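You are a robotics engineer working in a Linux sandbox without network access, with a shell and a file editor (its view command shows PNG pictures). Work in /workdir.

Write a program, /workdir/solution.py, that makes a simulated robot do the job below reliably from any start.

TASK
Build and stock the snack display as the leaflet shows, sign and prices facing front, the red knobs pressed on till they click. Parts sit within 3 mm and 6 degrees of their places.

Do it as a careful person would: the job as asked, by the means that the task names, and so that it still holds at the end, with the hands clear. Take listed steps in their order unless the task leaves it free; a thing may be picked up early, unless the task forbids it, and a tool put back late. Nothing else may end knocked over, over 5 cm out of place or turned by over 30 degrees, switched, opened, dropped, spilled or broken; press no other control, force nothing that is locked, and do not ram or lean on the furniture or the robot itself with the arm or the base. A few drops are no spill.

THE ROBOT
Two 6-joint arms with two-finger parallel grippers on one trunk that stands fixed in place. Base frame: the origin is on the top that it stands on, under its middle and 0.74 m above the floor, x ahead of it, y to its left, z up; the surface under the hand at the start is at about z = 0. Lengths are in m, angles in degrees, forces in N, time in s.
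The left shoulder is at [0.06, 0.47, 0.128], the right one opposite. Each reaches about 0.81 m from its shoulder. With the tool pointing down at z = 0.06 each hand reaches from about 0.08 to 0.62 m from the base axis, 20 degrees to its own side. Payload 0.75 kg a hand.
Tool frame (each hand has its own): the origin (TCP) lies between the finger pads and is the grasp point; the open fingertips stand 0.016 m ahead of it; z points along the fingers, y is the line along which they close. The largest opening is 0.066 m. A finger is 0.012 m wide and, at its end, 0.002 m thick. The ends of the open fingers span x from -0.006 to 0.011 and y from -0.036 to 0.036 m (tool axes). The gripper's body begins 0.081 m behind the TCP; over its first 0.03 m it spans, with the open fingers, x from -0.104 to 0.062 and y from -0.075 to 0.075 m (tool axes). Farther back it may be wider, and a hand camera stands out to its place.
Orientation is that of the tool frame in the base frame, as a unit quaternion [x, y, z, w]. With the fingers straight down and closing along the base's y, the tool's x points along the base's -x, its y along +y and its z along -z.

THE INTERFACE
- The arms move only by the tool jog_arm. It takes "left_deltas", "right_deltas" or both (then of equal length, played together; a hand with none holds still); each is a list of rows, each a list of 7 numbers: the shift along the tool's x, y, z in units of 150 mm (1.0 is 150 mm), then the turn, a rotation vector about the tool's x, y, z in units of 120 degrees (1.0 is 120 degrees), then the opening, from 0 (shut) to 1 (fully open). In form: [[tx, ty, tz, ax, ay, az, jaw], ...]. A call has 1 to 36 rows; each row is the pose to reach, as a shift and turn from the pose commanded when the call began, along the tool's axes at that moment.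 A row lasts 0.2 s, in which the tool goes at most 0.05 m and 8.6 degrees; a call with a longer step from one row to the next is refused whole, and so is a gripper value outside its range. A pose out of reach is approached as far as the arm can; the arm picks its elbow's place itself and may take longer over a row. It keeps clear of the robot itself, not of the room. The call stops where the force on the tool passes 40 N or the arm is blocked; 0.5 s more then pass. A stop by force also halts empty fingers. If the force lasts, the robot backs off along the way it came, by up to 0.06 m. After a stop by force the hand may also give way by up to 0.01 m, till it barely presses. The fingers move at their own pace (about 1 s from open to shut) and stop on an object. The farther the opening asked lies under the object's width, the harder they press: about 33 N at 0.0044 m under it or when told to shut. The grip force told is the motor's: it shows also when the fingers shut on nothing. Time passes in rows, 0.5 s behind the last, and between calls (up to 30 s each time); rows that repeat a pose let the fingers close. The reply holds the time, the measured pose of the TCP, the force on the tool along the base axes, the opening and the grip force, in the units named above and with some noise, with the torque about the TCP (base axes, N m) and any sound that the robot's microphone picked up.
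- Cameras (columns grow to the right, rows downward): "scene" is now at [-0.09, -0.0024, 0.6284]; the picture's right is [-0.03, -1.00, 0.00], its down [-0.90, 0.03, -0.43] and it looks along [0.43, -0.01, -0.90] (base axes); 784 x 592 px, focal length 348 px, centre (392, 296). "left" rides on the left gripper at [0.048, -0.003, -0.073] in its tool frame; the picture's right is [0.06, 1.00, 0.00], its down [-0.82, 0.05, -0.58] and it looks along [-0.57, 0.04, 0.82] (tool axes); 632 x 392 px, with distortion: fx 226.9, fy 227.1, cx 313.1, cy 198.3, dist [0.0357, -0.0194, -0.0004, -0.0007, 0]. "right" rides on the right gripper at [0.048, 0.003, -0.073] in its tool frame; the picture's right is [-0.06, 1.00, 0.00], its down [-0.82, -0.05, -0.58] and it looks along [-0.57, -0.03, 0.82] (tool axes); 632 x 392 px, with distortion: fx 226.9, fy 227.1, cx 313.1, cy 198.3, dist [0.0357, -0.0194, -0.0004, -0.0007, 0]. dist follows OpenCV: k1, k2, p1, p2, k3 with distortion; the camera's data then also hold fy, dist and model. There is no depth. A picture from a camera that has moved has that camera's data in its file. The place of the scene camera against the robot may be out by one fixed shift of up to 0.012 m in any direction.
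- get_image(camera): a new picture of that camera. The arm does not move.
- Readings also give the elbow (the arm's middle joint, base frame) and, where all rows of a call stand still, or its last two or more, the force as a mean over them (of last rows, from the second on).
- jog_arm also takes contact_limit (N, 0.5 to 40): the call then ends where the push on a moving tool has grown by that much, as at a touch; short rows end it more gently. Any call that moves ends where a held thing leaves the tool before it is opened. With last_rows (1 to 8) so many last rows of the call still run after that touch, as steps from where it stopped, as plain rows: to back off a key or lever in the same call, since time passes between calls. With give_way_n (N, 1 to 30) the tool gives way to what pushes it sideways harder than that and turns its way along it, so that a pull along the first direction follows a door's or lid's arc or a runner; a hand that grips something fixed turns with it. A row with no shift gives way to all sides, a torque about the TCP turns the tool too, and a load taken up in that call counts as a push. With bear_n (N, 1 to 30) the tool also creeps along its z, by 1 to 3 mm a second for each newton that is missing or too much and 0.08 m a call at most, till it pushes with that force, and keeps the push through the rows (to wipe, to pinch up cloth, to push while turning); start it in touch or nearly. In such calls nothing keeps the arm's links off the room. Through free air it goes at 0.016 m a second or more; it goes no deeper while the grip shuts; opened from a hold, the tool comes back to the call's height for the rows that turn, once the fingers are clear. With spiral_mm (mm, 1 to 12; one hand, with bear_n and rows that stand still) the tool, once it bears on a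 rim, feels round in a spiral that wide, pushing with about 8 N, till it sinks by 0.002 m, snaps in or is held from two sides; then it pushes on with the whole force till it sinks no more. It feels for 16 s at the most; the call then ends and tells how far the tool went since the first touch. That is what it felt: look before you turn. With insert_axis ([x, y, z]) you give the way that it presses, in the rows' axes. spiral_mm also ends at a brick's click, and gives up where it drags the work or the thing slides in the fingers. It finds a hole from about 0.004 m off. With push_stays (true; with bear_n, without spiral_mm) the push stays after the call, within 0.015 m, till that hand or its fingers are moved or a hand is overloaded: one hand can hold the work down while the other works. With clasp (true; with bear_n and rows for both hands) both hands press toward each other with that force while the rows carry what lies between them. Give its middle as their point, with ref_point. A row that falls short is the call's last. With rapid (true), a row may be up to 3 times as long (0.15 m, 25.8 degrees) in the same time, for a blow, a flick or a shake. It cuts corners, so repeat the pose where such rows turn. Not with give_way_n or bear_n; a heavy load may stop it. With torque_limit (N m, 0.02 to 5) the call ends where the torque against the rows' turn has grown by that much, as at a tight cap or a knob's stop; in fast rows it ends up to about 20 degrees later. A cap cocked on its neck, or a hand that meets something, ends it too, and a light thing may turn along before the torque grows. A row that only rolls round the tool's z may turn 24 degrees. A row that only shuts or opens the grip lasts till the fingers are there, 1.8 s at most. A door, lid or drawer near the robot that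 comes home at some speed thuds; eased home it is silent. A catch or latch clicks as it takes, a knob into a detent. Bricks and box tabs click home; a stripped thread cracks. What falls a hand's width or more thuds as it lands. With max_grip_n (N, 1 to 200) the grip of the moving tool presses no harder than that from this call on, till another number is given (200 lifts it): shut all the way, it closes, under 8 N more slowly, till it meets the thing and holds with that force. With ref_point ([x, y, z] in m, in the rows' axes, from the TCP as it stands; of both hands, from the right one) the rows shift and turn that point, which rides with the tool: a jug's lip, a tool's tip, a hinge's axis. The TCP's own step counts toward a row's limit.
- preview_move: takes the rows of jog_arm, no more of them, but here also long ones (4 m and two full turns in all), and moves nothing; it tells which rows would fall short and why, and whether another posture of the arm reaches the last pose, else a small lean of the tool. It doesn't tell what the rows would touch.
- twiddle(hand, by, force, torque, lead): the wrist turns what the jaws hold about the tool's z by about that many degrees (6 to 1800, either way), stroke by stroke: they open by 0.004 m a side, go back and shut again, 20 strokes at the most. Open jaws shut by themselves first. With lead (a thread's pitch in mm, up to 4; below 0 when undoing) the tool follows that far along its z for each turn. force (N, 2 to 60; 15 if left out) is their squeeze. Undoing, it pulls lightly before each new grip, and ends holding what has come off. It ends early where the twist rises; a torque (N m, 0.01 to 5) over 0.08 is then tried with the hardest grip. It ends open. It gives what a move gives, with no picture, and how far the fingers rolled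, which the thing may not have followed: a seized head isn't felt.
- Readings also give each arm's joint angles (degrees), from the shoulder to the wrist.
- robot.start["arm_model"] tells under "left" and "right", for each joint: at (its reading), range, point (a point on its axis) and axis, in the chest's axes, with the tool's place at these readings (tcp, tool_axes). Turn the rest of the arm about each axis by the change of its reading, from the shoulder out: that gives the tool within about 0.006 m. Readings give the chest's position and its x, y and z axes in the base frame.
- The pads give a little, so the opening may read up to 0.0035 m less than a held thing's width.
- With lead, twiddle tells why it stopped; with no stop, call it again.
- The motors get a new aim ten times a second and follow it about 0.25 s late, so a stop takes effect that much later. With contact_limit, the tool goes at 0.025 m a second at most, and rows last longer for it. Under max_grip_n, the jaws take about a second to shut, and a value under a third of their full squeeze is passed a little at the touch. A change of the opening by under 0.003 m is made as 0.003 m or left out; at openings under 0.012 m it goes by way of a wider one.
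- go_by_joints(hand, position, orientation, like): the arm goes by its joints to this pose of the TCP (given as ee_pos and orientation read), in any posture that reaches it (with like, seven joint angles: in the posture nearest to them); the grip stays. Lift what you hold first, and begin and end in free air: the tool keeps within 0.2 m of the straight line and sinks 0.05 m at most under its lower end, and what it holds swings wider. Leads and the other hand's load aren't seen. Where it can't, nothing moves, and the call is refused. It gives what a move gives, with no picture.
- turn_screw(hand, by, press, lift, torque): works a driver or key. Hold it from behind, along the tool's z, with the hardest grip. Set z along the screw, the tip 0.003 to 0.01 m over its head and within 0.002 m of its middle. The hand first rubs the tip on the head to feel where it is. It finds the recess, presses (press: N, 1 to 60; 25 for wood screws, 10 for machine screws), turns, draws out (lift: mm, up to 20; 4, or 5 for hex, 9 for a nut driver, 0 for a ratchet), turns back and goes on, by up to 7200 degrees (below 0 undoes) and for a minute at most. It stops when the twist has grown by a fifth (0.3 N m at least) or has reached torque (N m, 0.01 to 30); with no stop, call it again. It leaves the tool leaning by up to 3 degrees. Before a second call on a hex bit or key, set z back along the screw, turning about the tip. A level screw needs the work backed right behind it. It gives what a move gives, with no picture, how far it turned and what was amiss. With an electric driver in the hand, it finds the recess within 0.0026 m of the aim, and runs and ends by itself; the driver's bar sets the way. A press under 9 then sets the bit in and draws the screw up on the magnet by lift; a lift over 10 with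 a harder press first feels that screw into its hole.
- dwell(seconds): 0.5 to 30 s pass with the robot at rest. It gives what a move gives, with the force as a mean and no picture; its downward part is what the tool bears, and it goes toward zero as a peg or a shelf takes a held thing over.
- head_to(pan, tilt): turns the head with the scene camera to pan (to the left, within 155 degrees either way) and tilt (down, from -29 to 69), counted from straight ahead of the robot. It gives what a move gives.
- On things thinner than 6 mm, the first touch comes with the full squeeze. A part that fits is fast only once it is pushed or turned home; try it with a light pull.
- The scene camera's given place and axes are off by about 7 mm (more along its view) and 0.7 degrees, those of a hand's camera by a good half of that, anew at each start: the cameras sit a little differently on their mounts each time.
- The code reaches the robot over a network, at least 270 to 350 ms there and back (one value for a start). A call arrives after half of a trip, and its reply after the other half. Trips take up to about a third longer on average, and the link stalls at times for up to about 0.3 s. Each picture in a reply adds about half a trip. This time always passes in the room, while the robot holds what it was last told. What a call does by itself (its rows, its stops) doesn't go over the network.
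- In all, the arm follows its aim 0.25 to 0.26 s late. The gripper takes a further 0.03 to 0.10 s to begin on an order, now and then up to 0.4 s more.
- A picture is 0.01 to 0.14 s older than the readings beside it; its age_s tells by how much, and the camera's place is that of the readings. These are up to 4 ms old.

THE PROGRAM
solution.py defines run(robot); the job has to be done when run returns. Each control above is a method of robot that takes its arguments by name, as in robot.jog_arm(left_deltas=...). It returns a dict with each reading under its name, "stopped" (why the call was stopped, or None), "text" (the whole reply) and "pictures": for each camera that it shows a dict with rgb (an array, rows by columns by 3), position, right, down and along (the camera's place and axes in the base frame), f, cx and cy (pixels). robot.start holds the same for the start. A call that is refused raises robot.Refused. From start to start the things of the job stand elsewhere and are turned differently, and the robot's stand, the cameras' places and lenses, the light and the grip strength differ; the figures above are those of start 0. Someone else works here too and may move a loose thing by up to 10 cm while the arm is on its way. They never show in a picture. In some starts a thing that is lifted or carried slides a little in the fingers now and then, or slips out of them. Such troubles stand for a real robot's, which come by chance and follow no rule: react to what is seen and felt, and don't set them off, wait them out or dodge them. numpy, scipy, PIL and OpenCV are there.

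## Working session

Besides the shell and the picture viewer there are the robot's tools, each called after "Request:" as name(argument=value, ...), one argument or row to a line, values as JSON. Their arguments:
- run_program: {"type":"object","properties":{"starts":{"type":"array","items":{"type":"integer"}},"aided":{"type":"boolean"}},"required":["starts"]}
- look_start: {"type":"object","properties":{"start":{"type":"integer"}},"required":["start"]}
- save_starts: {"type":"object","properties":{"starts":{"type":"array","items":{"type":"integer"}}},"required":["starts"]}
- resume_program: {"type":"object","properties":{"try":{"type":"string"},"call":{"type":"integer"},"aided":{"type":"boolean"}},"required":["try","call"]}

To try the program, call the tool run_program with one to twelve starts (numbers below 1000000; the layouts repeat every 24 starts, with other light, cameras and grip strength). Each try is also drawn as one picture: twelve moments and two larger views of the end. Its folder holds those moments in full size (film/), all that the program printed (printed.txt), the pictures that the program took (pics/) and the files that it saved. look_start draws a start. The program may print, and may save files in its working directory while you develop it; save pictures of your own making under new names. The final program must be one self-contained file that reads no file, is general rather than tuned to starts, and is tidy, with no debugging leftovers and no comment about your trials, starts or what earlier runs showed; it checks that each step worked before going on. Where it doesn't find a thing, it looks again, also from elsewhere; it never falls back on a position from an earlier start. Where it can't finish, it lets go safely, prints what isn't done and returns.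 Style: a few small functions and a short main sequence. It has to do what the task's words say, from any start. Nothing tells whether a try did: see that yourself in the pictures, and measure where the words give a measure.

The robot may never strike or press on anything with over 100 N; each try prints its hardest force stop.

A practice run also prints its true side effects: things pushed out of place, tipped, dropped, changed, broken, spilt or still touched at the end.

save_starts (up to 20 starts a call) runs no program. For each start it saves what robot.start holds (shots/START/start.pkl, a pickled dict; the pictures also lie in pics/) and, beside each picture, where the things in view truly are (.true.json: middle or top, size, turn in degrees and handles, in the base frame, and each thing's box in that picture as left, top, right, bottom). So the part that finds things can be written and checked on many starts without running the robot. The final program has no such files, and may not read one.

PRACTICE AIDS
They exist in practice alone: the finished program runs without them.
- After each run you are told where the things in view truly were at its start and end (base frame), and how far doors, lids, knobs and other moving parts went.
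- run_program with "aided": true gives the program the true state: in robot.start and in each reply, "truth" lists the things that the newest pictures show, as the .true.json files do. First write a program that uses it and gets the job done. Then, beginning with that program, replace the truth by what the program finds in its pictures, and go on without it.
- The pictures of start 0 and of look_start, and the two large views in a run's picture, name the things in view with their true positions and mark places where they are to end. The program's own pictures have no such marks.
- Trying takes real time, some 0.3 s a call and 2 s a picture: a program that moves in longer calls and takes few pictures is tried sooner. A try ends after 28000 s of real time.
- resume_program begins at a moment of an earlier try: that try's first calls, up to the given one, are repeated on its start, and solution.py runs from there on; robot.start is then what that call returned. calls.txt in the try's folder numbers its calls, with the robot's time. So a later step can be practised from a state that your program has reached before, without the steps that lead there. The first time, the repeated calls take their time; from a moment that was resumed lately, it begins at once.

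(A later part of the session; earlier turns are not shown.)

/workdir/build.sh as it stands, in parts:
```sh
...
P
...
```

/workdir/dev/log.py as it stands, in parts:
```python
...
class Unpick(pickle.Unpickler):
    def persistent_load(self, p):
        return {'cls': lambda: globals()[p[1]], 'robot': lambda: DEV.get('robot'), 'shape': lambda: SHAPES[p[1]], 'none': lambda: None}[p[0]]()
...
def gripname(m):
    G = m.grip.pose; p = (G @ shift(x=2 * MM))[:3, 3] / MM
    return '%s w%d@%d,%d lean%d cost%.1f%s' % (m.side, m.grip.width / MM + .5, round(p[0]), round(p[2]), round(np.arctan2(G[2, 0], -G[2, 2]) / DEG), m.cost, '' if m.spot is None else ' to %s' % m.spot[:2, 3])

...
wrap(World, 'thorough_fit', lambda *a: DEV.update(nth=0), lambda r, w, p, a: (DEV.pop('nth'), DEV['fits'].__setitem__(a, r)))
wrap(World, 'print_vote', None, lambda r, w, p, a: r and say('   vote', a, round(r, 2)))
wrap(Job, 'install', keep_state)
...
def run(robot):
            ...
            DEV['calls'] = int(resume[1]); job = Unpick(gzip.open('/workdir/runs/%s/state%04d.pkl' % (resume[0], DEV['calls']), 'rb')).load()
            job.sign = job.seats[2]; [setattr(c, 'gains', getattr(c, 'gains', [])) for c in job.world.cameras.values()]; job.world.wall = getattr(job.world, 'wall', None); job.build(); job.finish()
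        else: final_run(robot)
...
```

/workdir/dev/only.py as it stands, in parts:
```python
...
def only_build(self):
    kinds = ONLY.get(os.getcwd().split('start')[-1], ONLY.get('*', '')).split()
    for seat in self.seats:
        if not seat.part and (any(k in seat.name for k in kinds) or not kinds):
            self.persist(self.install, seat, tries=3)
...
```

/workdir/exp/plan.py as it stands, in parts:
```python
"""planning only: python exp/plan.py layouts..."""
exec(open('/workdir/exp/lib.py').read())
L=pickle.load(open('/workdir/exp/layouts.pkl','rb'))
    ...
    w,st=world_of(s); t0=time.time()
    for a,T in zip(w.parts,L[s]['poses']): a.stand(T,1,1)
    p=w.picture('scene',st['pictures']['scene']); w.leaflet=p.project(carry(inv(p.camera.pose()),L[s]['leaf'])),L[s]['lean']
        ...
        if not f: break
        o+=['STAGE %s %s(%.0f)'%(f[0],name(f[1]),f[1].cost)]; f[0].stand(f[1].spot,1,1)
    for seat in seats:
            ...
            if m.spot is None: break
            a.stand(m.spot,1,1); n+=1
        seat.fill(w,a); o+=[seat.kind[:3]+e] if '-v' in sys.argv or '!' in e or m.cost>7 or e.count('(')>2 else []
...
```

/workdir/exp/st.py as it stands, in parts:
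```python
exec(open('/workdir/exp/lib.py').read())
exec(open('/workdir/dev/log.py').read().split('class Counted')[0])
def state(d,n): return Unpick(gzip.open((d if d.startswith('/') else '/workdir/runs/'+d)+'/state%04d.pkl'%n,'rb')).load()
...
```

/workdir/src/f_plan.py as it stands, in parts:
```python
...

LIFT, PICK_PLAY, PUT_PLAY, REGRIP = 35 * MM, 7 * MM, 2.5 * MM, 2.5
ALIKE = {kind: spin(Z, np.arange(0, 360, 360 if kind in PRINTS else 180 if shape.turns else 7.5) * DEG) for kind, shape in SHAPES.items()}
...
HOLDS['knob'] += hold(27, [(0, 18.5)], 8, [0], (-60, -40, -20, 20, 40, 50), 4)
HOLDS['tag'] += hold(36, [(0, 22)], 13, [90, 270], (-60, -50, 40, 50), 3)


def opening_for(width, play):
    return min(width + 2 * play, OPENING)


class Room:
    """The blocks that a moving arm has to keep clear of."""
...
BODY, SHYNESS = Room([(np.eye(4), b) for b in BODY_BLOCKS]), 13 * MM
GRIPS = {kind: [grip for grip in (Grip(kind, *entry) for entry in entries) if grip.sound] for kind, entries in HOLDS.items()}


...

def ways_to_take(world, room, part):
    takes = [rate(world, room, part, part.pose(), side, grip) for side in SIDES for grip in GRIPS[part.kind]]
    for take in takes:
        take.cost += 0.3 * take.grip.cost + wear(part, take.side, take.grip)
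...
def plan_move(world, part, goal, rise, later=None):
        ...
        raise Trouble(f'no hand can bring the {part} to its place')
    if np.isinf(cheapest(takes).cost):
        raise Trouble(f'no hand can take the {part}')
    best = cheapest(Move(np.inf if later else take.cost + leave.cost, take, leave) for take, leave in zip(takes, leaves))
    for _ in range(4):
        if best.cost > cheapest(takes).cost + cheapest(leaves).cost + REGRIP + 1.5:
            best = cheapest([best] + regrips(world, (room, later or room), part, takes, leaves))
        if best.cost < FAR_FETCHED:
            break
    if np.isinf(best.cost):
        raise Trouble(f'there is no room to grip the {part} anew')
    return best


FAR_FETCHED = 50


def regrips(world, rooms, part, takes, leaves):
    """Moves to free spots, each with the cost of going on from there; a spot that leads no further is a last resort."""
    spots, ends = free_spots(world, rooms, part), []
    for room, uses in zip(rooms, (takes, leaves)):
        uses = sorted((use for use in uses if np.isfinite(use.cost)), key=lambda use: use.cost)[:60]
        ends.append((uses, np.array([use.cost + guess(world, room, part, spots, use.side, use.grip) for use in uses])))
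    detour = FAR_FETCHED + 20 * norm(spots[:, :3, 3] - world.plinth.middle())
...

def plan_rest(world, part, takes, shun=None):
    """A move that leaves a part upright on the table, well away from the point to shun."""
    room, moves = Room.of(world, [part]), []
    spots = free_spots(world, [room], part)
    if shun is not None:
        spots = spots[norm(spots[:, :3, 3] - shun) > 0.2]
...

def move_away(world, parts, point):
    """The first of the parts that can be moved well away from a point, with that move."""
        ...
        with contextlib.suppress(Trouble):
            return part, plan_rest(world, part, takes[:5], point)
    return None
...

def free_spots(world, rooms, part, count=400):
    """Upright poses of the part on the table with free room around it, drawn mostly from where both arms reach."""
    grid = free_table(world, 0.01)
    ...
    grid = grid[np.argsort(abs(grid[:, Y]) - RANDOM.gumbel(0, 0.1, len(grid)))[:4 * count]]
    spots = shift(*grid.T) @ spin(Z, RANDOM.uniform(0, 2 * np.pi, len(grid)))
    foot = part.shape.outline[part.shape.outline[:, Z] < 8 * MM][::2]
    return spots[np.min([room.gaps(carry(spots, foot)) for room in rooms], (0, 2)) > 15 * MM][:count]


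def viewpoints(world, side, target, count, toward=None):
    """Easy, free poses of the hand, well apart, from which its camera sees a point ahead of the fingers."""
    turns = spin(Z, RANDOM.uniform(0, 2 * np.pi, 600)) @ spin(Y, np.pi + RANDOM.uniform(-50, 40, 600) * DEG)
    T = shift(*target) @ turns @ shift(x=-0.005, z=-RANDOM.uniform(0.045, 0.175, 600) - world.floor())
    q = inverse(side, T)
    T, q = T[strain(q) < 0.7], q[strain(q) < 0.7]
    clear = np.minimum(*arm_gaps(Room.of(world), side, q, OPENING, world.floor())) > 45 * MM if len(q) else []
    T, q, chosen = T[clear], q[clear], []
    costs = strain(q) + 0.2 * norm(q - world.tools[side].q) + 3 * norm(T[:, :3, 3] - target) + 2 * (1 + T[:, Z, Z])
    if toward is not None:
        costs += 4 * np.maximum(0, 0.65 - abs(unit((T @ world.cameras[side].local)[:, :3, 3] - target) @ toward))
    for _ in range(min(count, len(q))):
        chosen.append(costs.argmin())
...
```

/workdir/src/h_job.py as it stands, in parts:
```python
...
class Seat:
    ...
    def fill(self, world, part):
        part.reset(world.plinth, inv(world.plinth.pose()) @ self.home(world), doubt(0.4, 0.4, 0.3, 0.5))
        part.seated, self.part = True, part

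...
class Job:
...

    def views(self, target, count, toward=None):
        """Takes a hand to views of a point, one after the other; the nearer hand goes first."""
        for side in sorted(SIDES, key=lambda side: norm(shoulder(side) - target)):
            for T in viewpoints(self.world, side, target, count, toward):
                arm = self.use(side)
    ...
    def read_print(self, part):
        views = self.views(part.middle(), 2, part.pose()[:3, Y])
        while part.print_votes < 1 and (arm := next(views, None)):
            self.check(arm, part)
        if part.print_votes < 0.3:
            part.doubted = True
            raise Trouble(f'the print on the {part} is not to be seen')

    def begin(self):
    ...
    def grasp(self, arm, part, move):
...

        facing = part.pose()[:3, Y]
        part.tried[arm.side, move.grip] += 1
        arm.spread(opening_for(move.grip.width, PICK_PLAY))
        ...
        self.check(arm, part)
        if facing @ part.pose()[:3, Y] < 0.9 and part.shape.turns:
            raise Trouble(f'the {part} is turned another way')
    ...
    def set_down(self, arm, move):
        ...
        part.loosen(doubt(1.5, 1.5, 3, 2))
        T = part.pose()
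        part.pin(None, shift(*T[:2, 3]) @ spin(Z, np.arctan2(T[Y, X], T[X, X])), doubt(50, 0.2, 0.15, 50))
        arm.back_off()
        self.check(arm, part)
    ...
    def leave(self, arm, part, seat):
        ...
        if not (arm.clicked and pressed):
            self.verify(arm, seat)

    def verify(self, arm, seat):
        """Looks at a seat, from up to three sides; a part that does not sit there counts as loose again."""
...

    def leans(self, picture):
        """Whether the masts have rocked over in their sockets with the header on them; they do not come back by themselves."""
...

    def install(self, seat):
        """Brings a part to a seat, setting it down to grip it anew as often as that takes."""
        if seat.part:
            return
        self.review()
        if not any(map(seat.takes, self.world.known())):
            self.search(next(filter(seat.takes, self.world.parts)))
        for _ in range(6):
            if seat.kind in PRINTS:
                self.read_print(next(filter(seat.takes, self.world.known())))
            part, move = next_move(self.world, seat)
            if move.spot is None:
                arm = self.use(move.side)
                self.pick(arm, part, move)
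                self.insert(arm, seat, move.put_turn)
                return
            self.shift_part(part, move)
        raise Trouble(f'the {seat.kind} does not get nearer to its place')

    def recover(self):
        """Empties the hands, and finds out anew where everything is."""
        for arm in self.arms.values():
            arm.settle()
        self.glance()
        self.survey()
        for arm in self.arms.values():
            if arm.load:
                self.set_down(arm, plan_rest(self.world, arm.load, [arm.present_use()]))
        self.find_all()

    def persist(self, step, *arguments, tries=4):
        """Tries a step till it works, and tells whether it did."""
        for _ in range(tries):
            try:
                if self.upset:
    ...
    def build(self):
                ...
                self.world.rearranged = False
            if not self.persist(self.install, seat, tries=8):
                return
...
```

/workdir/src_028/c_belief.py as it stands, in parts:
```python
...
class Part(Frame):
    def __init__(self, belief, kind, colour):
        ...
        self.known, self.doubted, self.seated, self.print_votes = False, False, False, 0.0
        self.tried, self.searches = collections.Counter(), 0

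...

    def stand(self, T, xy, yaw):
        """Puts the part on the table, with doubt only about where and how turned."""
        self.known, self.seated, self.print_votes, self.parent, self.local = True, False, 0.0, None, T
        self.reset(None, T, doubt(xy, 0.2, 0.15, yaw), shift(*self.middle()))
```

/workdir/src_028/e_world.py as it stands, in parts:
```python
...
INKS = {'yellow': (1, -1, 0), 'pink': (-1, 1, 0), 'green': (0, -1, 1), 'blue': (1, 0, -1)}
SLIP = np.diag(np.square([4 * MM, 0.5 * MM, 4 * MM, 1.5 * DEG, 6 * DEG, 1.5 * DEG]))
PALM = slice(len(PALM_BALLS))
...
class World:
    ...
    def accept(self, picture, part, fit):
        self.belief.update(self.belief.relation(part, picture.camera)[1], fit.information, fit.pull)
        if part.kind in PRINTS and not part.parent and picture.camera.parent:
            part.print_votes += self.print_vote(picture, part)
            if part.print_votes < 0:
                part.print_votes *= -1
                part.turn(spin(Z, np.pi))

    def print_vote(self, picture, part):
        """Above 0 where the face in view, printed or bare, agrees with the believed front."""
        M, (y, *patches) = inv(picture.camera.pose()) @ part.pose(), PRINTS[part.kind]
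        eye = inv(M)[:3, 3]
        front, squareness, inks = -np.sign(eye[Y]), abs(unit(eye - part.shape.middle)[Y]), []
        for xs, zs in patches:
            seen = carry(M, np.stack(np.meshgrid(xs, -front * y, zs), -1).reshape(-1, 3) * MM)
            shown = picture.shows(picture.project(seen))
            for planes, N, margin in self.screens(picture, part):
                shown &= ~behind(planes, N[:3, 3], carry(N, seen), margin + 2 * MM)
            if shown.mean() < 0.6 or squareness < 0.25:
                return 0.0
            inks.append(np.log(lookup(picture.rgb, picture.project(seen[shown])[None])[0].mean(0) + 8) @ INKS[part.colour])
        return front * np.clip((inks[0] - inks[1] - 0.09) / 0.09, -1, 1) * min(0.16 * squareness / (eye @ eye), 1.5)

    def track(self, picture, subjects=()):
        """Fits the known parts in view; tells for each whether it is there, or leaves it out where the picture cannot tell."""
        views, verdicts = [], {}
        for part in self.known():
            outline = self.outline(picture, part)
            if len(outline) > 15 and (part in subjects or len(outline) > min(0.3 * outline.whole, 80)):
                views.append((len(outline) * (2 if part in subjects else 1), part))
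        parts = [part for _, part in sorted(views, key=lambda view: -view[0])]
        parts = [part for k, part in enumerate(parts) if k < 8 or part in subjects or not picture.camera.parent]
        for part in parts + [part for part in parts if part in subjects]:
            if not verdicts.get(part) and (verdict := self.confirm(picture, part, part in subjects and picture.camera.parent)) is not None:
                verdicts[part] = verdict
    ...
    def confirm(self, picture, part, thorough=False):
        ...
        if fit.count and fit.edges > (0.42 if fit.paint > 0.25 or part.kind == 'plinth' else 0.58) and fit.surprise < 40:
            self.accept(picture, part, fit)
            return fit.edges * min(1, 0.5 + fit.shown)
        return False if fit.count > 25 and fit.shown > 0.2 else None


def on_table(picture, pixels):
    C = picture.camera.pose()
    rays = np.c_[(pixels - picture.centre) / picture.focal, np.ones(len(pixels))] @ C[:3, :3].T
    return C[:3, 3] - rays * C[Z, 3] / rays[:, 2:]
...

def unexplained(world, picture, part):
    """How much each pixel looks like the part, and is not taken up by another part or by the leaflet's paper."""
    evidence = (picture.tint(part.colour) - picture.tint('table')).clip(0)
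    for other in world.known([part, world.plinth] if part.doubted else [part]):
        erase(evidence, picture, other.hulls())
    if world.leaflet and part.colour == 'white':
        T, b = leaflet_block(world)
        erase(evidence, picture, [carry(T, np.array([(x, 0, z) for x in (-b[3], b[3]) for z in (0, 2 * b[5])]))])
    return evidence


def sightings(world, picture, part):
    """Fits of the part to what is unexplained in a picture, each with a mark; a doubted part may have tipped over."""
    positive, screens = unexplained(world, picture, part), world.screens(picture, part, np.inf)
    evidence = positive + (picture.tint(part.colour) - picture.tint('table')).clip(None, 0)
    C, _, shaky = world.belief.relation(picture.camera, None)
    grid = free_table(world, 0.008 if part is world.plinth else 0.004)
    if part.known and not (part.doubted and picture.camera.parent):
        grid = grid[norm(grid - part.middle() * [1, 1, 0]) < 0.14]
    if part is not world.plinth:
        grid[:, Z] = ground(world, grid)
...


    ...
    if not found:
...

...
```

```bash
cd /workdir; export OMP_NUM_THREADS=1; sed -n '1,58p' src/a_geometry.py; python - <<'E'
exec(open('/workdir/exp/ed.py').read())
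# ---- notice
sub(C,"self.tried, self.searches = collections.Counter(), 0","self.tried, self.searches, self.missed, self.maybe_inverted = collections.Counter(), 0, 0, False")
sub(W,'''            self.accept(picture, part, fit)
            return fit.edges * min(1, 0.5 + fit.shown)
        return False if fit.count > 25 and fit.shown > 0.2 else None
''','''            self.accept(picture, part, fit)
            part.missed *= fit.count < 45
            return fit.edges * min(1, 0.5 + fit.shown)
        if fit.count > 25 and fit.shown > 0.2:
            part.missed += fit.edges + fit.paint / 2 < 0.5
            return False
        return None
''')
# ---- print
s=open('/workdir/'+W).read()
a=s.index("        if part.kind in PRINTS and not part.parent and picture.camera.parent:"); b=s.index("    def track(self")
s=s[:a]+'''        if part.kind in PRINTS and not part.parent and picture.camera.parent:
            self.read(picture, part)

    def ink(self, picture, part, T):
        """How much more ink the face in view has where the print would be than where it would not, with the part at T."""
        M, (y, *patches), inks = inv(picture.camera.pose()) @ T, PRINTS[part.kind], []
        for xs, zs in patches:
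            seen = carry(M, np.stack(np.meshgrid(xs, np.sign(inv(M)[Y, 3]) * y, zs), -1).reshape(-1, 3) * MM)
            shown = picture.shows(picture.project(seen))
            for planes, N, margin in self.screens(picture, part):
                shown &= ~behind(planes, N[:3, 3], carry(N, seen), margin + 2 * MM)
            if shown.mean() < 0.6:
                return np.nan
            inks.append(np.log(lookup(picture.rgb, picture.project(seen[shown])[None])[0].mean(0) + 8) @ INKS[part.colour])
        return inks[0] - inks[1]

    def read(self, picture, part):
        """Counts a vote on which face is the printed one; a part that has had a fall may also be upside down."""
        eye, inverted = (inv(part.pose()) @ picture.camera.pose())[:3, 3], shift(*2 * part.shape.middle) @ spin(Y, np.pi)
        squareness, ink = abs(unit(eye - part.shape.middle)[Y]), self.ink(picture, part, part.pose())
        if squareness < 0.25 or np.isnan(ink):
            return
        if part.maybe_inverted and (other := self.ink(picture, part, part.pose() @ inverted)) > max(ink, 0.13):
            part.turn(inverted)
            ink = other
        part.maybe_inverted &= ink < 0.13
        part.print_votes -= np.sign(eye[Y]) * np.clip(ink / 0.09 - 1, -1, 1) * min(0.16 * squareness / (eye @ eye), 1.5)
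        if part.print_votes < 0:
            part.print_votes *= -1
            part.turn(spin(Z, np.pi))

'''+s[b:]
# ---- find
a=s.index("def unexplained("); b=s.index("def retarget(")
s=s[:a]+'''def unexplained(world, picture, part):
    """How much each pixel looks like the part, and is not taken up by another part or by the leaflet's paper."""
    evidence = (picture.tint(part.colour) - picture.tint('table')).clip(0)
    for other in world.known([part]):
        if not part.doubted or part.colour in LOOK_ALIKES.get(other.colour, [other.colour]):
            erase(evidence, picture, other.hulls())
    if world.leaflet and part.colour == 'white':
        T, b = leaflet_block(world)
        erase(evidence, picture, [carry(T, np.array([(x, 0, z) for x in (-b[3], b[3]) for z in (0, 2 * b[5])]))])
    return evidence


def resting_poses(world, picture, evidence, part):
    """Where the part may stand on the table or on the plinth; a doubted part may have tipped over."""
    grid = free_table(world, 0.008 if part is world.plinth else 0.004)
    if part.known and not (part.doubted and picture.camera.parent):
        grid = grid[norm(grid - part.middle() * [1, 1, 0]) < 0.14]
    if part is not world.plinth:
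        grid[:, Z] = ground(world, grid)
    for rest in RESTING[part.kind][:None if part.doubted else 1]:
        for T in likely_poses(picture, evidence + (picture.tint(part.colour) - picture.tint('table')).clip(None, 0), part.shape, rest, grid):
            yield T @ spin(Z, np.pi * (part is world.plinth and part.known and T[:3, X] @ part.pose()[:3, X] < 0))


def leaning_poses(picture, evidence, shape):
    """Poses, turned any way, in which the shape reaches as far to all sides as one of the largest blots of evidence does."""
    _, labels, sizes, middles = cv2.connectedComponentsWithStats(cv2.morphologyEx(np.uint8(evidence > 0.5), cv2.MORPH_CLOSE, np.ones((7, 7))))
    turns, compass = motion(np.c_[np.zeros((4000, 3)), Rotation.random(4000, RANDOM).as_rotvec()]), disc(1, corners=16)
    corners = carry(turns, shape.corners[::1 + len(shape.corners) // 120] - shape.middle)
    for blot in 1 + np.argsort(-sizes[1:, -1])[:min(3, np.sum(sizes[1:, -1] > 200))]:
        reach = (np.argwhere(labels == blot)[:, ::-1] @ compass.T).max(0)
        pixels, depths = np.tile(middles[blot], (len(turns), 1)), np.full((len(turns), 1), 0.25)
        for _ in range(4):
            at = np.c_[(pixels - picture.centre) / picture.focal, np.ones(len(turns))] * depths
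            misses = (picture.project(corners + at[:, None]) @ compass.T).max(1) - reach
            pixels, depths = pixels - misses @ compass / 8, depths * (1 + misses.mean(1, keepdims=True) / reach.mean())
        poses = picture.camera.pose() @ shift(*at.T) @ turns @ shift(*-shape.middle)
        costs = abs(misses).mean(1) / reach.mean() + (abs(carry(poses, shape.outline)[..., Z].min(1) - 0.015) - 0.03).clip(0) * 5
        for _ in range(8):
            if costs[k := costs.argmin()] < 0.12:
                yield poses[k]
            costs[(poses[:, :3, Z] @ poses[k, :3, Z] > 0.93) & (abs(poses[:, :3, X] @ poses[k, :3, X]) > 0.93 * bool(shape.turns))] = np.inf


def sightings(world, picture, part):
    """Fits of the part to what is unexplained in a picture, each with a mark; a doubted part may lean on something."""
    evidence, screens = unexplained(world, picture, part), world.screens(picture, part, np.inf)
    C, _, shaky = world.belief.relation(picture.camera, None)
    guesses = [(T, doubt(4, 1, 0.4, 7), 1) for T in resting_poses(world, picture, evidence, part)]
    if part.doubted and picture.camera.parent and part is not world.plinth:
        guesses += [(T, doubt(5, 5, 8, 8), 0.9) for T in leaning_poses(picture, evidence, part.shape)]
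    for T, cov, odds in guesses:
        A, B = adjoint(inv(T) @ shift(*carry(T, part.shape.middle[None])[0])), adjoint(inv(T) @ C)
        fit = Fit(picture, part.shape, part.colour, inv(C) @ T, A @ cov @ A.T + B @ shaky @ B.T / 2, screens, 200)
        if fit.count and fit.outline.outer.any():
            fresh = lookup(evidence, (fit.outline.pixels - 2 * fit.outline.normals)[None])[0][fit.outline.outer].mean()
            yield odds * fit.edges * min(1, 1.5 * fresh) * min(1, 0.4 + fit.shown), fit, odds < 1


def lay_near(world, part, T):
    """The resting pose nearest to T."""
    rest = min((lay(part.shape, R) for R in RESTING[part.kind]), key=lambda R: norm(R[Z, :3] - T[Z, :3]))
    turn, middle = T[:3, :3] @ rest[:3, :3].T, carry(T, part.shape.middle[None])
    return shift(*middle[0, :2], 0 if part is world.plinth else ground(world, middle)[0]) @ spin(Z, np.arctan2(turn[Y, X], turn[X, X])) @ rest


def detect(world, picture, part, least=0.45):
    """Looks for a part anywhere on the table, and tells how clear the find is. A part thought to be in the same place is not."""
    found = [entry for entry in sightings(world, picture, part) if entry[0] >= least]
    if not found:
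        return 0
    mark, fit, leans = max(found, key=lambda entry: entry[0] + 0.12 * np.log(entry[1].count))
    T = picture.camera.pose() @ fit.pose
    part.stand(T if leans else lay_near(world, part, T), doubt(30, 15, 10, 20) if leans else doubt(30, 0.2, 0.15, 20))
    world.accept(picture, part, retarget(fit, inv(picture.camera.pose()) @ part.pose()))
    room = Room([(part.pose(), b) for b in part.shape.blocks])
    for other in world.loose():
        if other not in (part, world.plinth) and room.gaps(carry(other.pose(), other.shape.points)).min() < -5 * MM:
            other.known = False
    world.rearranged = True
    return mark


'''+s[b:]
open('/workdir/'+W,'w').write(s)
sub(W,"SLIP = np.diag(","LOOK_ALIKES = {'pink': ('pink', 'red'), 'red': ('pink', 'red'), 'yellow': ('yellow', 'tan', 'pink'), 'tan': ('yellow', 'tan')}\nSLIP = np.diag(")
sub(C,'''    def stand(self, T, xy, yaw):
        """Puts the part on the table, with doubt only about where and how turned."""
        self.known, self.seated, self.print_votes, self.parent, self.local = True, False, 0.0, None, T
        self.reset(None, T, doubt(xy, 0.2, 0.15, yaw), shift(*self.middle()))
''','''    def stand(self, T, cov):
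        """Has the part stand free at T, with doubt along the room's axes; nothing is known of its print."""
        self.known, self.seated, self.parent, self.local = True, False, None, T
        self.print_votes, self.maybe_inverted = 0.0, self.doubted and self.kind in PRINTS
        self.reset(None, T, cov, shift(*self.middle()))
''')
E
grep -n "stand(" src/*.py exp/*.py dev/*.py | cut -c1-60; sed -i 's/a.stand(T,1,1)/a.stand(T,doubt(1,.2,.15,1))/; s/stand(f\[1\].spot,1,1)/stand(f[1].spot,doubt(1,.2,.15,1))/; s/stand(m.spot,1,1)/stand(m.spot,doubt(1,.2,.15,1))/' exp/plan.py; cat exp/lib.py | head -30
```

```text
"""Builds and stocks the snack display.

All parts are known solids. Their outlines are fitted to the pictures, and one Kalman filter keeps the
poses of the parts together with the errors of the arms and cameras. Every part is then picked, measured
in the fingers, lined up over its seat, let in and checked, in the order of the leaflet.
"""
import collections
import contextlib
import copy
import functools
import itertools

import cv2
import numpy as np
from scipy.spatial.transform import Rotation

MM, DEG = 0.001, np.pi / 180
X, Y, Z = 0, 1, 2
RANDOM = np.random.default_rng(1)


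class Trouble(Exception):
    """A step did not work."""


# ---------------------------------------------------------------- poses (4 x 4, also in stacks)

def spin(axis, angle):
    T = np.zeros(np.shape(angle) + (4, 4)) + np.eye(4)
    i, j = (axis + 1) % 3, (axis + 2) % 3
    T[..., i, i] = T[..., j, j] = np.cos(angle)
    T[..., j, i], T[..., i, j] = np.sin(angle), -np.sin(angle)
    return T


def shift(x=0.0, y=0.0, z=0.0):
    p = np.stack(np.broadcast_arrays(x, y, z), -1)
    T = np.zeros(p.shape[:-1] + (4, 4)) + np.eye(4)
    T[..., :3, 3] = p
    return T


def pose(rotation, position):
    T = shift(*position)
    T[:3, :3] = rotation.as_matrix()
    return T


def inv(T):
    U = T.copy()
    U[..., :3, :3] = np.swapaxes(T[..., :3, :3], -1, -2)
    U[..., :3, 3:] = -U[..., :3, :3] @ T[..., :3, 3:]
    return U


def carry(T, points):
    return points @ np.swapaxes(T[..., :3, :3], -1, -2) + T[..., None, :3, 3]

src/c_belief.py:160:    def stand(self, T, cov):
src/e_world.py:390:    part.stand(T if leans else lay_near(w
exp/l2.py:5:    for a,T in zip(w.parts,L[s]['poses']): a.sta
exp/l2.py:12:        o+=['STAGE %s %s %s(%.0f)'%(f[0],f[1].s
exp/l2.py:17:            o+=['%s %s %s(%.0f)'%(a,m.side[0],m
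exp/l3.py:5:    for a,T in zip(w.parts,L[s]['poses']): a.sta
exp/l3.py:9:    w.parts[2].stand(shift(.46,.03)@spin(Z,90*DE
exp/l3.py:14:            o+=['%s %s %s(%.0f)'%(a,m.side[0],m
exp/lying.py:3:w,st=world_of(0); w.plinth.stand(shift(.5,-.3
exp/lying.py:9:            a.stand(shift(rng.uniform(.15,.45
exp/plan.py:8:    for a,T in zip(w.parts,L[s]['poses']): a.s
exp/plan.py:16:        o+=['STAGE %s %s(%.0f)'%(f[0],name(f[
exp/plan.py:25:            a.stand(m.spot,1,1); n+=1
exp/t12.py:5:    w.plinth.stand(L[s]['poses'][0],1,1)
exp/t9.py:5:    for a,T in zip(w.parts,L[s]['poses']): a.sta
exp/why.py:6:    for a,T in zip(w.parts,L[s]['poses']): a.st
import json,glob,pickle,time,sys
for f in sorted(glob.glob('/workdir/src/[a-y]_*.py')): exec(compile(open(f).read(),f,'exec'))
np.set_printoptions(suppress=True,linewidth=200,precision=2)
def kind_of(n):
    k='shelf' if 'shelf' in n else 'knob' if 'knob' in n else [k for k in SHAPES if k in n][0]
    return k,{'plinth':'black','header':'yellow','shelf':'white','mast':'tan','riser':'tan','knob':'red'}.get(k,n.split()[0])
def readpose(r,h): return pose(Rotation.from_quat(r[h+'_orientation']),r[h+'_ee_pos'])
def loadpic(f): return dict(json.load(open(f[:-4]+'.json')),rgb=cv2.imread(f)[:,:,::-1].copy())
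def truth_of(s):
    T={}
    for c in ('scene','left','right'):
        for t in json.load(open(f'/workdir/shots/{s%24}/pics/000_{c}.true.json'))['things']: T[(t['name'],tuple(t['centre']))]=t
    return list(T.values())
def overlay(w,p,parts=None,k=1):
    im=cv2.resize(np.clip(p.rgb[:,:,::-1],0,255).astype('u1'),None,fx=k,fy=k,interpolation=cv2.INTER_CUBIC)
    for a in parts or w.known():
        for u in Outline(p,a.shape,inv(p.camera.pose())@a.pose(),w.screens(p,a)).pixels: cv2.circle(im,tuple(np.round((u+.5)*k-.5).astype(int)),0 if k<3 else 1,(255,255,0) if a.colour!='white' else (255,0,0),-1)
    return im
def looks(run):
    L=json.load(open(f'/workdir/runs/{run}/log.json')); F=[f for f in sorted(glob.glob(f'/workdir/runs/{run}/pics/*.png')) if '/000_' not in f]
    return list(zip([e for e in L if e['kind']=='look'],F))
def world_of(s):
    st=pickle.load(open(f'/workdir/shots/{s}/start.pkl','rb')); return World({h:inverse(h,readpose(st,h)) for h in SIDES},st['pictures']),st
def mount(c): x=step_of(inv(c.nominal)@c.local); return np.r_[x[:3]/MM,x[3:]/DEG].round(1)
```

```bash
cd /workdir; export OMP_NUM_THREADS=1; python - <<'E'
exec(open('/workdir/exp/ed.py').read())
sub(F,'''HOLDS['tag'] += hold(36, [(0, 22)], 13, [90, 270], (-60, -50, 40, 50), 3)
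''','''HOLDS['tag'] += hold(36, [(0, 22)], 13, [90, 270], (-60, -50, 40, 50), 3)
# Grips from all round, that can only lay a fallen part down anew.
AROUND = range(-165, 181, 15)
RESCUES = {'mast': hold(18, [(0, 75), (0, 100)], 10, [0], AROUND), 'header': [], 'knob': hold(27, [(0, 18.5)], 8, [0], AROUND),
           'riser': hold(28, [(0, 22)], 8, [0], AROUND), 'shelf': hold(27.5, both(106.25, 20), 8, [90], (-50, -40, 40, 50)),
           'bag': hold(52, [(0, 25), (0, 45)], 9, [90], AROUND) + hold(26, [(0, 25)], 5, [0], AROUND),
           'tag': hold(36, [(0, 16)], 12, [90, 270], AROUND) + hold(14, [(0, 16)], 8, [0, 180], AROUND)}
''')
sub(F,'''GRIPS = {kind: [grip for grip in (Grip(kind, *entry) for entry in entries) if grip.sound] for kind, entries in HOLDS.items()}
''','''GRIPS, RESCUE_GRIPS = ({kind: [grip for grip in (Grip(kind, *entry) for entry in entries) if grip.sound] for kind, entries in table.items()}
                       for table in (HOLDS, RESCUES))
''')
sub(F,'''def ways_to_take(world, room, part):
    takes = [rate(world, room, part, part.pose(), side, grip) for side in SIDES for grip in GRIPS[part.kind]]
''','''def ways_to_take(world, room, part, grips=GRIPS):
    takes = [rate(world, room, part, part.pose(), side, grip) for side in SIDES for grip in grips[part.kind]]
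''')
sub(F,'''    if np.isinf(cheapest(takes).cost):
        raise Trouble(f'no hand can take the {part}')
    best = cheapest(Move(np.inf if later else take.cost + leave.cost, take, leave) for take, leave in zip(takes, leaves))
    for _ in range(4):
        if best.cost > cheapest(takes).cost + cheapest(leaves).cost + REGRIP + 1.5:
            best = cheapest([best] + regrips(world, (room, later or room), part, takes, leaves))
        if best.cost < FAR_FETCHED:
            break
    if np.isinf(best.cost):
        raise Trouble(f'there is no room to grip the {part} anew')
    return best


FAR_FETCHED = 50


def regrips(world, rooms, part, takes, leaves):
    """Moves to free spots, each with the cost of going on from there; a spot that leads no further is a last resort."""
    spots, ends = free_spots(world, rooms, part), []
''','''    unread = np.inf if later else 30 * (part.maybe_inverted and fallen(part))
    best = cheapest(Move(unread + take.cost + leave.cost, take, leave) for take, leave in zip(takes, leaves))
    for _ in range(4):
        if best.cost > cheapest(takes).cost + cheapest(leaves).cost + REGRIP + 1.5:
            best = cheapest([best] + regrips(world, (room, later or room), part, takes, leaves))
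        if best.cost < FAR_FETCHED:
            break
    if np.isinf(best.cost) and fallen(part):
        best = cheapest([best] + tumbles(world, room, part))
    if np.isinf(best.cost):
        raise Trouble(f'no hand can take the {part} any further')
    return best


def fallen(part):
    return part.pose()[Z, Z] < 0.9


def tumbles(world, room, part):
    """Moves that lay a fallen part down where one of the usual grips can stand it up."""
    takes, moves = ways_to_take(world, room, part, RESCUE_GRIPS), []
    for rest in RESTING[part.kind][1:] * 2:
        steep = [grip for grip in GRIPS[part.kind] if (rest @ ALIKE[part.kind] @ grip.pose)[:, Z, Z].min() < -0.45]
        usual = [Use(side, grip, cost=0.3 * grip.cost + REGRIP) for side in SIDES for grip in steep]
        moves += regrips(world, (room, room), part, takes, usual, lay(part.shape, rest))
    return moves


def regrips(world, rooms, part, takes, leaves, rest=np.eye(4)):
    """Moves to free spots, each with the cost of going on from there; a spot that leads no further is a last resort."""
    spots, ends = free_spots(world, rooms, part, rest), []
''')
sub(F,'''        ends.append((uses, np.array(''','''        if not uses:
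            return []
        ends.append((uses, np.array(''')
sub(F,"LIFT, PICK_PLAY, PUT_PLAY, REGRIP = 35 * MM, 7 * MM, 2.5 * MM, 2.5","LIFT, PICK_PLAY, PUT_PLAY, REGRIP, FAR_FETCHED = 35 * MM, 7 * MM, 2.5 * MM, 2.5, 50")
sub(F,'''def plan_rest(world, part, takes, shun=None):
    """A move that leaves a part upright on the table, well away from the point to shun."""
    room, moves = Room.of(world, [part]), []
    spots = free_spots(world, [room], part)
''','''def plan_rest(world, part, takes, rest=np.eye(4), shun=None):
    """A move that leaves a part on the table, well away from the point to shun."""
    room, moves = Room.of(world, [part]), []
    spots = free_spots(world, [room], part, rest)
''')
sub(F,'''def move_away(world''','''def plan_riddance(world, part, use):
    """A move that empties a hand: the part is left upright if the way it lies in the fingers allows that, else as nearly so as can be."""
    swings = motion(np.outer([0, 12, -12, 35, -35], np.r_[0, 0, 0, use.grip.pose[:3, Y]]) * DEG)
    for k, rest in enumerate([np.eye(4), *swings, *RESTING[part.kind][1:], *inv(np.array(RESTING[part.kind][1:]))]):
        with contextlib.suppress(Trouble):
            return plan_rest(world, part, [use], shift(z=5 * MM * bool(k)) @ lay(part.shape, rest))
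    raise Trouble(f'there is no room to put the {part} down')


def move_away(world''')
sub(F,"plan_rest(world, part, takes[:5], point)","plan_rest(world, part, takes[:5], shun=point)")
sub(F,'''def free_spots(world, rooms, part, count=400):
    """Upright poses of the part on the table with free room around it, drawn mostly from where both arms reach."""''','''def free_spots(world, rooms, part, rest, count=400):
    """Poses of the part resting on the table with free room around it, drawn mostly from where both arms reach."""''')
sub(F,'''RANDOM.uniform(0, 2 * np.pi, len(grid)))
    foot = part.shape.outline[part.shape.outline[:, Z] < 8 * MM][::2]
''','''RANDOM.uniform(0, 2 * np.pi, len(grid))) @ rest
    foot = part.shape.outline[carry(rest, part.shape.outline)[:, Z] < 12 * MM][::2]
''')
sub(F,'''    costs = strain(q) + 0.2 * norm(q - world.tools[side].q) + 3 * norm(T[:, :3, 3] - target) + 2 * (1 + T[:, Z, Z])
    if toward is not None:
        costs += 4 * np.maximum(0, 0.65 - abs(unit((T @ world.cameras[side].local)[:, :3, 3] - target) @ toward))
''','''    rays = unit((T @ world.cameras[side].local)[:, :3, 3] - target)
    hidden = room.gaps(target + rays[:, None] * np.arange(0.045, 0.2, 0.008)[:, None]).min(1) < 0 if len(q) else 0
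    costs = strain(q) + 0.2 * norm(q - world.tools[side].q) + 3 * norm(T[:, :3, 3] - target) + 2 * (1 + T[:, Z, Z]) + 2 * hidden
    if len(sides):
        costs += 4 * np.maximum(0, 0.65 - (rays @ np.transpose(sides)).max(1))
''')
sub(F,'''def viewpoints(world, side, target, count, toward=None):
    """Easy, free poses of the hand, well apart, from which its camera sees a point ahead of the fingers."""''','''def viewpoints(world, side, target, count, sides=()):
    """Easy, free poses of the hand, well apart, from which its camera sees a point ahead of the fingers, from one of the given sides."""''')
sub(F,'''    q = inverse(side, T)
    T, q = T[strain(q) < 0.7], q[strain(q) < 0.7]
    clear = np.minimum(*arm_gaps(Room.of(world), side''','''    room, q = Room.of(world), inverse(side, T)
    T, q = T[strain(q) < 0.7], q[strain(q) < 0.7]
    clear = np.minimum(*arm_gaps(room, side''')
# ---- job
sub(H,"def views(self, target, count, toward=None):","def views(self, target, count, sides=()):")
sub(H,"viewpoints(self.world, side, target, count, toward)","viewpoints(self.world, side, target, count, sides)")
sub(H,'''        views = self.views(part.middle(), 2, part.pose()[:3, Y])
        while part.print_votes < 1 and (arm := next(views, None)):
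            self.check(arm, part)
        if part.print_votes < 0.3:
            part.doubted = True
            raise Trouble(f'the print on the {part} is not to be seen')
''','''        """Either face tells which is the front; only the front tells which way is up."""
        views = self.views(part.middle(), 2, [part.pose()[:3, Y], -part.pose()[:3, Y]])
        while part.print_votes < 1 and (arm := next(views, None)):
            self.check(arm, part)
        if part.print_votes < 0.3:
            part.doubted = True
            raise Trouble(f'the print on the {part} is not to be seen')
        views = self.views(part.middle(), 1, [-part.pose()[:3, Y]])
        while part.maybe_inverted and part.pose()[Z, Y] < 0.5 and (arm := next(views, None)):
            self.check(arm, part)
''')
sub(H,'''        facing = part.pose()[:3, Y]
''','''        before = part.pose()
''')
sub(H,"if facing @ part.pose()[:3, Y] < 0.9 and part.shape.turns:","if norm(step_of(inv(before) @ part.pose())[3:]) > 25 * DEG and part.shape.turns:")
sub(H,'''        T = part.pose()
        part.pin(None, shift(*T[:2, 3]) @ spin(Z, np.arctan2(T[Y, X], T[X, X])), doubt(50, 0.2, 0.15, 50))
''','''        T = shift(z=-carry(move.spot, part.shape.corners)[:, Z].min()) @ move.spot
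        A = adjoint(inv(T) @ shift(*part.middle()))
        part.pin(None, T, A @ doubt(50, 0.2, 0.15, 50) @ A.T)
''')
sub(H,"            self.verify(arm, seat)\n","            self.verify(seat, arm)\n")
s=open('/workdir/'+H).read()
a=s.index("    def verify(self"); b=s.index("    def leans(self")
s=s[:a]+'''    def verify(self, seat, *arms):
        """Looks at a seat, from up to three sides, till its part is plain to see; one that does not sit there counts as loose again."""
        world, part, amiss = self.world, seat.part, []
        for leeway, arm in zip((1, 4, 7), itertools.chain(arms, self.views(part.middle(), 3))):
            part.loosen(doubt(leeway, 6, 2 * leeway, 1 + leeway))
            part.missed = 1
            verdict = self.look(arm, part, world.plinth).get(part)
            if verdict is not None and not (verdict and sits(part, seat.home(world))):
                amiss.append(verdict)
            elif not part.missed:
                break
        if amiss and (part.missed or not sits(part, seat.home(world))):
            part.attach(None)
            part.seated, part.doubted, seat.part = False, not amiss[-1], None
            raise Trouble(f'the {part} does not sit in its place')
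        seat.fill(world, part)

    def recheck(self, misses):
        """Goes to see a seated part that pictures have missed so often; one that bears another, or is locked, must be there."""
        bearers = [bearer for seat in self.seats if seat.part for bearer, _ in seat.bearers]
        for seat in self.seats:
            if seat.part and seat.part.missed >= misses and seat not in bearers and seat.kind not in ('header', 'knob'):
                self.verify(seat)

'''+s[b:]
a=s.index("    def install(self"); b=s.index("    def recover(self")
s=s[:a]+'''    def install(self, seat):
        """Brings a part to a seat, setting it down to grip it anew as often as that takes."""
        world = self.world
        if not any(map(seat.takes, world.known())):
            self.search(next(filter(seat.takes, world.parts)))
        for part in filter(seat.takes, world.known()):
            if seat.kind != 'knob' and not part.doubted and sits(part, seat.home(world)):
                seat.fill(world, part)
                return self.verify(seat)
        for _ in range(8):
            if seat.kind in PRINTS:
                self.read_print(next(filter(seat.takes, world.known())))
            part, move = next_move(world, seat)
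            if move.spot is None:
                arm = self.use(move.side)
                self.pick(arm, part, move)
                return self.insert(arm, seat, move.put_turn)
            self.shift_part(part, move)
        raise Trouble(f'the {seat.kind} does not get nearer to its place')

    def empty_seats(self):
        return [seat for seat in self.seats if not seat.part]

    def advance(self):
        """Checks what stands, and fills the first empty seat; after the last, checks everything once more."""
        self.review()
        self.recheck(3)
        for seat in self.empty_seats()[:1]:
            self.install(seat)
        if not self.empty_seats():
            self.survey()
            self.recheck(1)

'''+s[b:]
open('/workdir/'+H,'w').write(s)
sub(H,"plan_rest(self.world, arm.load, [arm.present_use()])","plan_riddance(self.world, arm.load, arm.present_use())")
sub(H,'''        for seat in self.seats:
            if self.world.rearranged:''','''        for _ in range(2 * len(self.seats)):
            if self.world.rearranged:''')
sub(H,"if not self.persist(self.install, seat, tries=8):","if not (self.persist(self.advance, tries=10) and self.empty_seats()):")
sub(H,"part.seated, self.part = True, part","part.seated, part.missed, self.part = True, 0, part")
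sub('dev/log.py',"wrap(World, 'print_vote', None, lambda r, w, p, a: r and say('   vote', a, round(r, 2)))","wrap(World, 'read', lambda w, p, a: DEV.update(v0=(a.print_votes, a.pose()[2, 2], a.maybe_inverted)), lambda r, w, p, a: (a.print_votes != DEV['v0'][0]) and say('   vote', a, round(a.print_votes - DEV['v0'][0], 2), 'INVERTED' * int(abs(a.pose()[2, 2] - DEV['v0'][1]) > .5), 'unsure' * int(a.maybe_inverted)))\nwrap(Job, 'verify', lambda j, s, *a: a or say('RECHECK', s.name, s.part.missed))")
sub('dev/log.py',"""    def persistent_load(self, p):""","""    def load(self):
        Part.missed, Part.maybe_inverted, World.wall = 0, False, None
        return super().load()

    def persistent_load(self, p):""")
sub('dev/log.py',"job.sign = job.seats[2]; ","job.sign = job.seats[2]; job.sign.depth = 67 * MM; ")
sub('dev/log.py',"'' if m.spot is None else ' to %s' % m.spot[:2, 3])","'' if m.spot is None else ' to %s%s' % (m.spot[:2, 3], '' if m.spot[2, 2] > .99 else ' up %s' % m.spot[2, :3].round(1)))")
E
cat dev/only.py; ./build.sh dev/log.py
cat > exp/find.py <<'E'
"""find.py RUN 'colour kind' n...: replays detection of a doubted part"""
exec(open('/workdir/exp/st.py').read())
run,name=sys.argv[1:3]; ims=[]
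for n in sys.argv[3:]:
    w,p,subj=shot(run,int(n)); a=min([a for a in w.parts if str(a)==name and a.parent not in w.tools.values()],key=lambda a:a.middle()[2])
    w.track(p,subj); a.attach(None); a.seated=False; a.doubted=True; t=time.time()
    S=sorted(sightings(w,p,a),key=lambda e:-e[0]); t=time.time()-t
    print(n,'%.1fs'%t,*['| %.2f %s n%d'%(m,'free' if f else 'rest',fit.count) for m,fit,f in S[:4]], 'best rest %.2f'%max([0]+[m for m,_,f in S if not f]))
    m=detect(w,p,a); print('   ->',round(m,2),(a.middle()/MM).round(),'up',a.pose()[2,:3].round(2),'low %.0f'%(carry(a.pose(),a.shape.corners)[:,2].min()/MM)); ims.append(cv2.resize(overlay(w,p,[a],2),(632,392)))
while len(ims)%3: ims.append(ims[0]*0)
cv2.imwrite('/workdir/v/a.jpg',np.vstack([np.hstack(ims[i:i+3]) for i in range(0,len(ims),3)]))
E
python exp/find.py 028_start61 "green bag" 873 879 924 971 979 1027
```

```text
ONLY = dict(line.strip().split(':') for line in open('/workdir/dev/ONLY')) if os.path.exists('/workdir/dev/ONLY') else {}
def only_build(self):
    kinds = ONLY.get(os.getcwd().split('start')[-1], ONLY.get('*', '')).split()
    for seat in self.seats:
        if not seat.part and (any(k in seat.name for k in kinds) or not kinds):
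            self.persist(self.install, seat, tries=3)
Job.build = only_build
2395 solution.py
873 1.8s | 0.17 rest n21 | 0.11 rest n38 | 0.10 rest n51 | 0.10 rest n51 best rest 0.17
   -> 0 [352.  73.  70.] up [-0.  0.  1.] low 30
879 2.0s | 0.16 rest n27 | 0.10 rest n84 | 0.05 rest n51 | 0.04 rest n109 best rest 0.16
   -> 0 [352.  72.  70.] up [-0.  0.  1.] low 30
924 2.6s | 0.50 free n124 | 0.44 free n111 | 0.39 free n96 | 0.36 rest n80 best rest 0.36
   -> 0.65 [366. 132.  32.] up [-0.01  0.86 -0.5 ] low 11
971 2.9s | 0.66 free n105 | 0.65 free n132 | 0.63 free n117 | 0.63 free n127 best rest 0.45
   -> 0.62 [362. 128.  39.] up [0.07 0.7  0.71] low -1
979 3.7s | 0.47 free n88 | 0.46 free n153 | 0.38 free n148 | 0.35 free n151 best rest 0.25
   -> 0.5 [347. 119.  47.] up [ 0.65  0.7  -0.28] low 17
1027 1.8s | 0.76 rest n82 | 0.56 rest n132 | 0.56 rest n132 | 0.56 rest n132 best rest 0.76
   -> 0.56 [360. 104.  35.] up [ 0.  1. -0.] low 22
```

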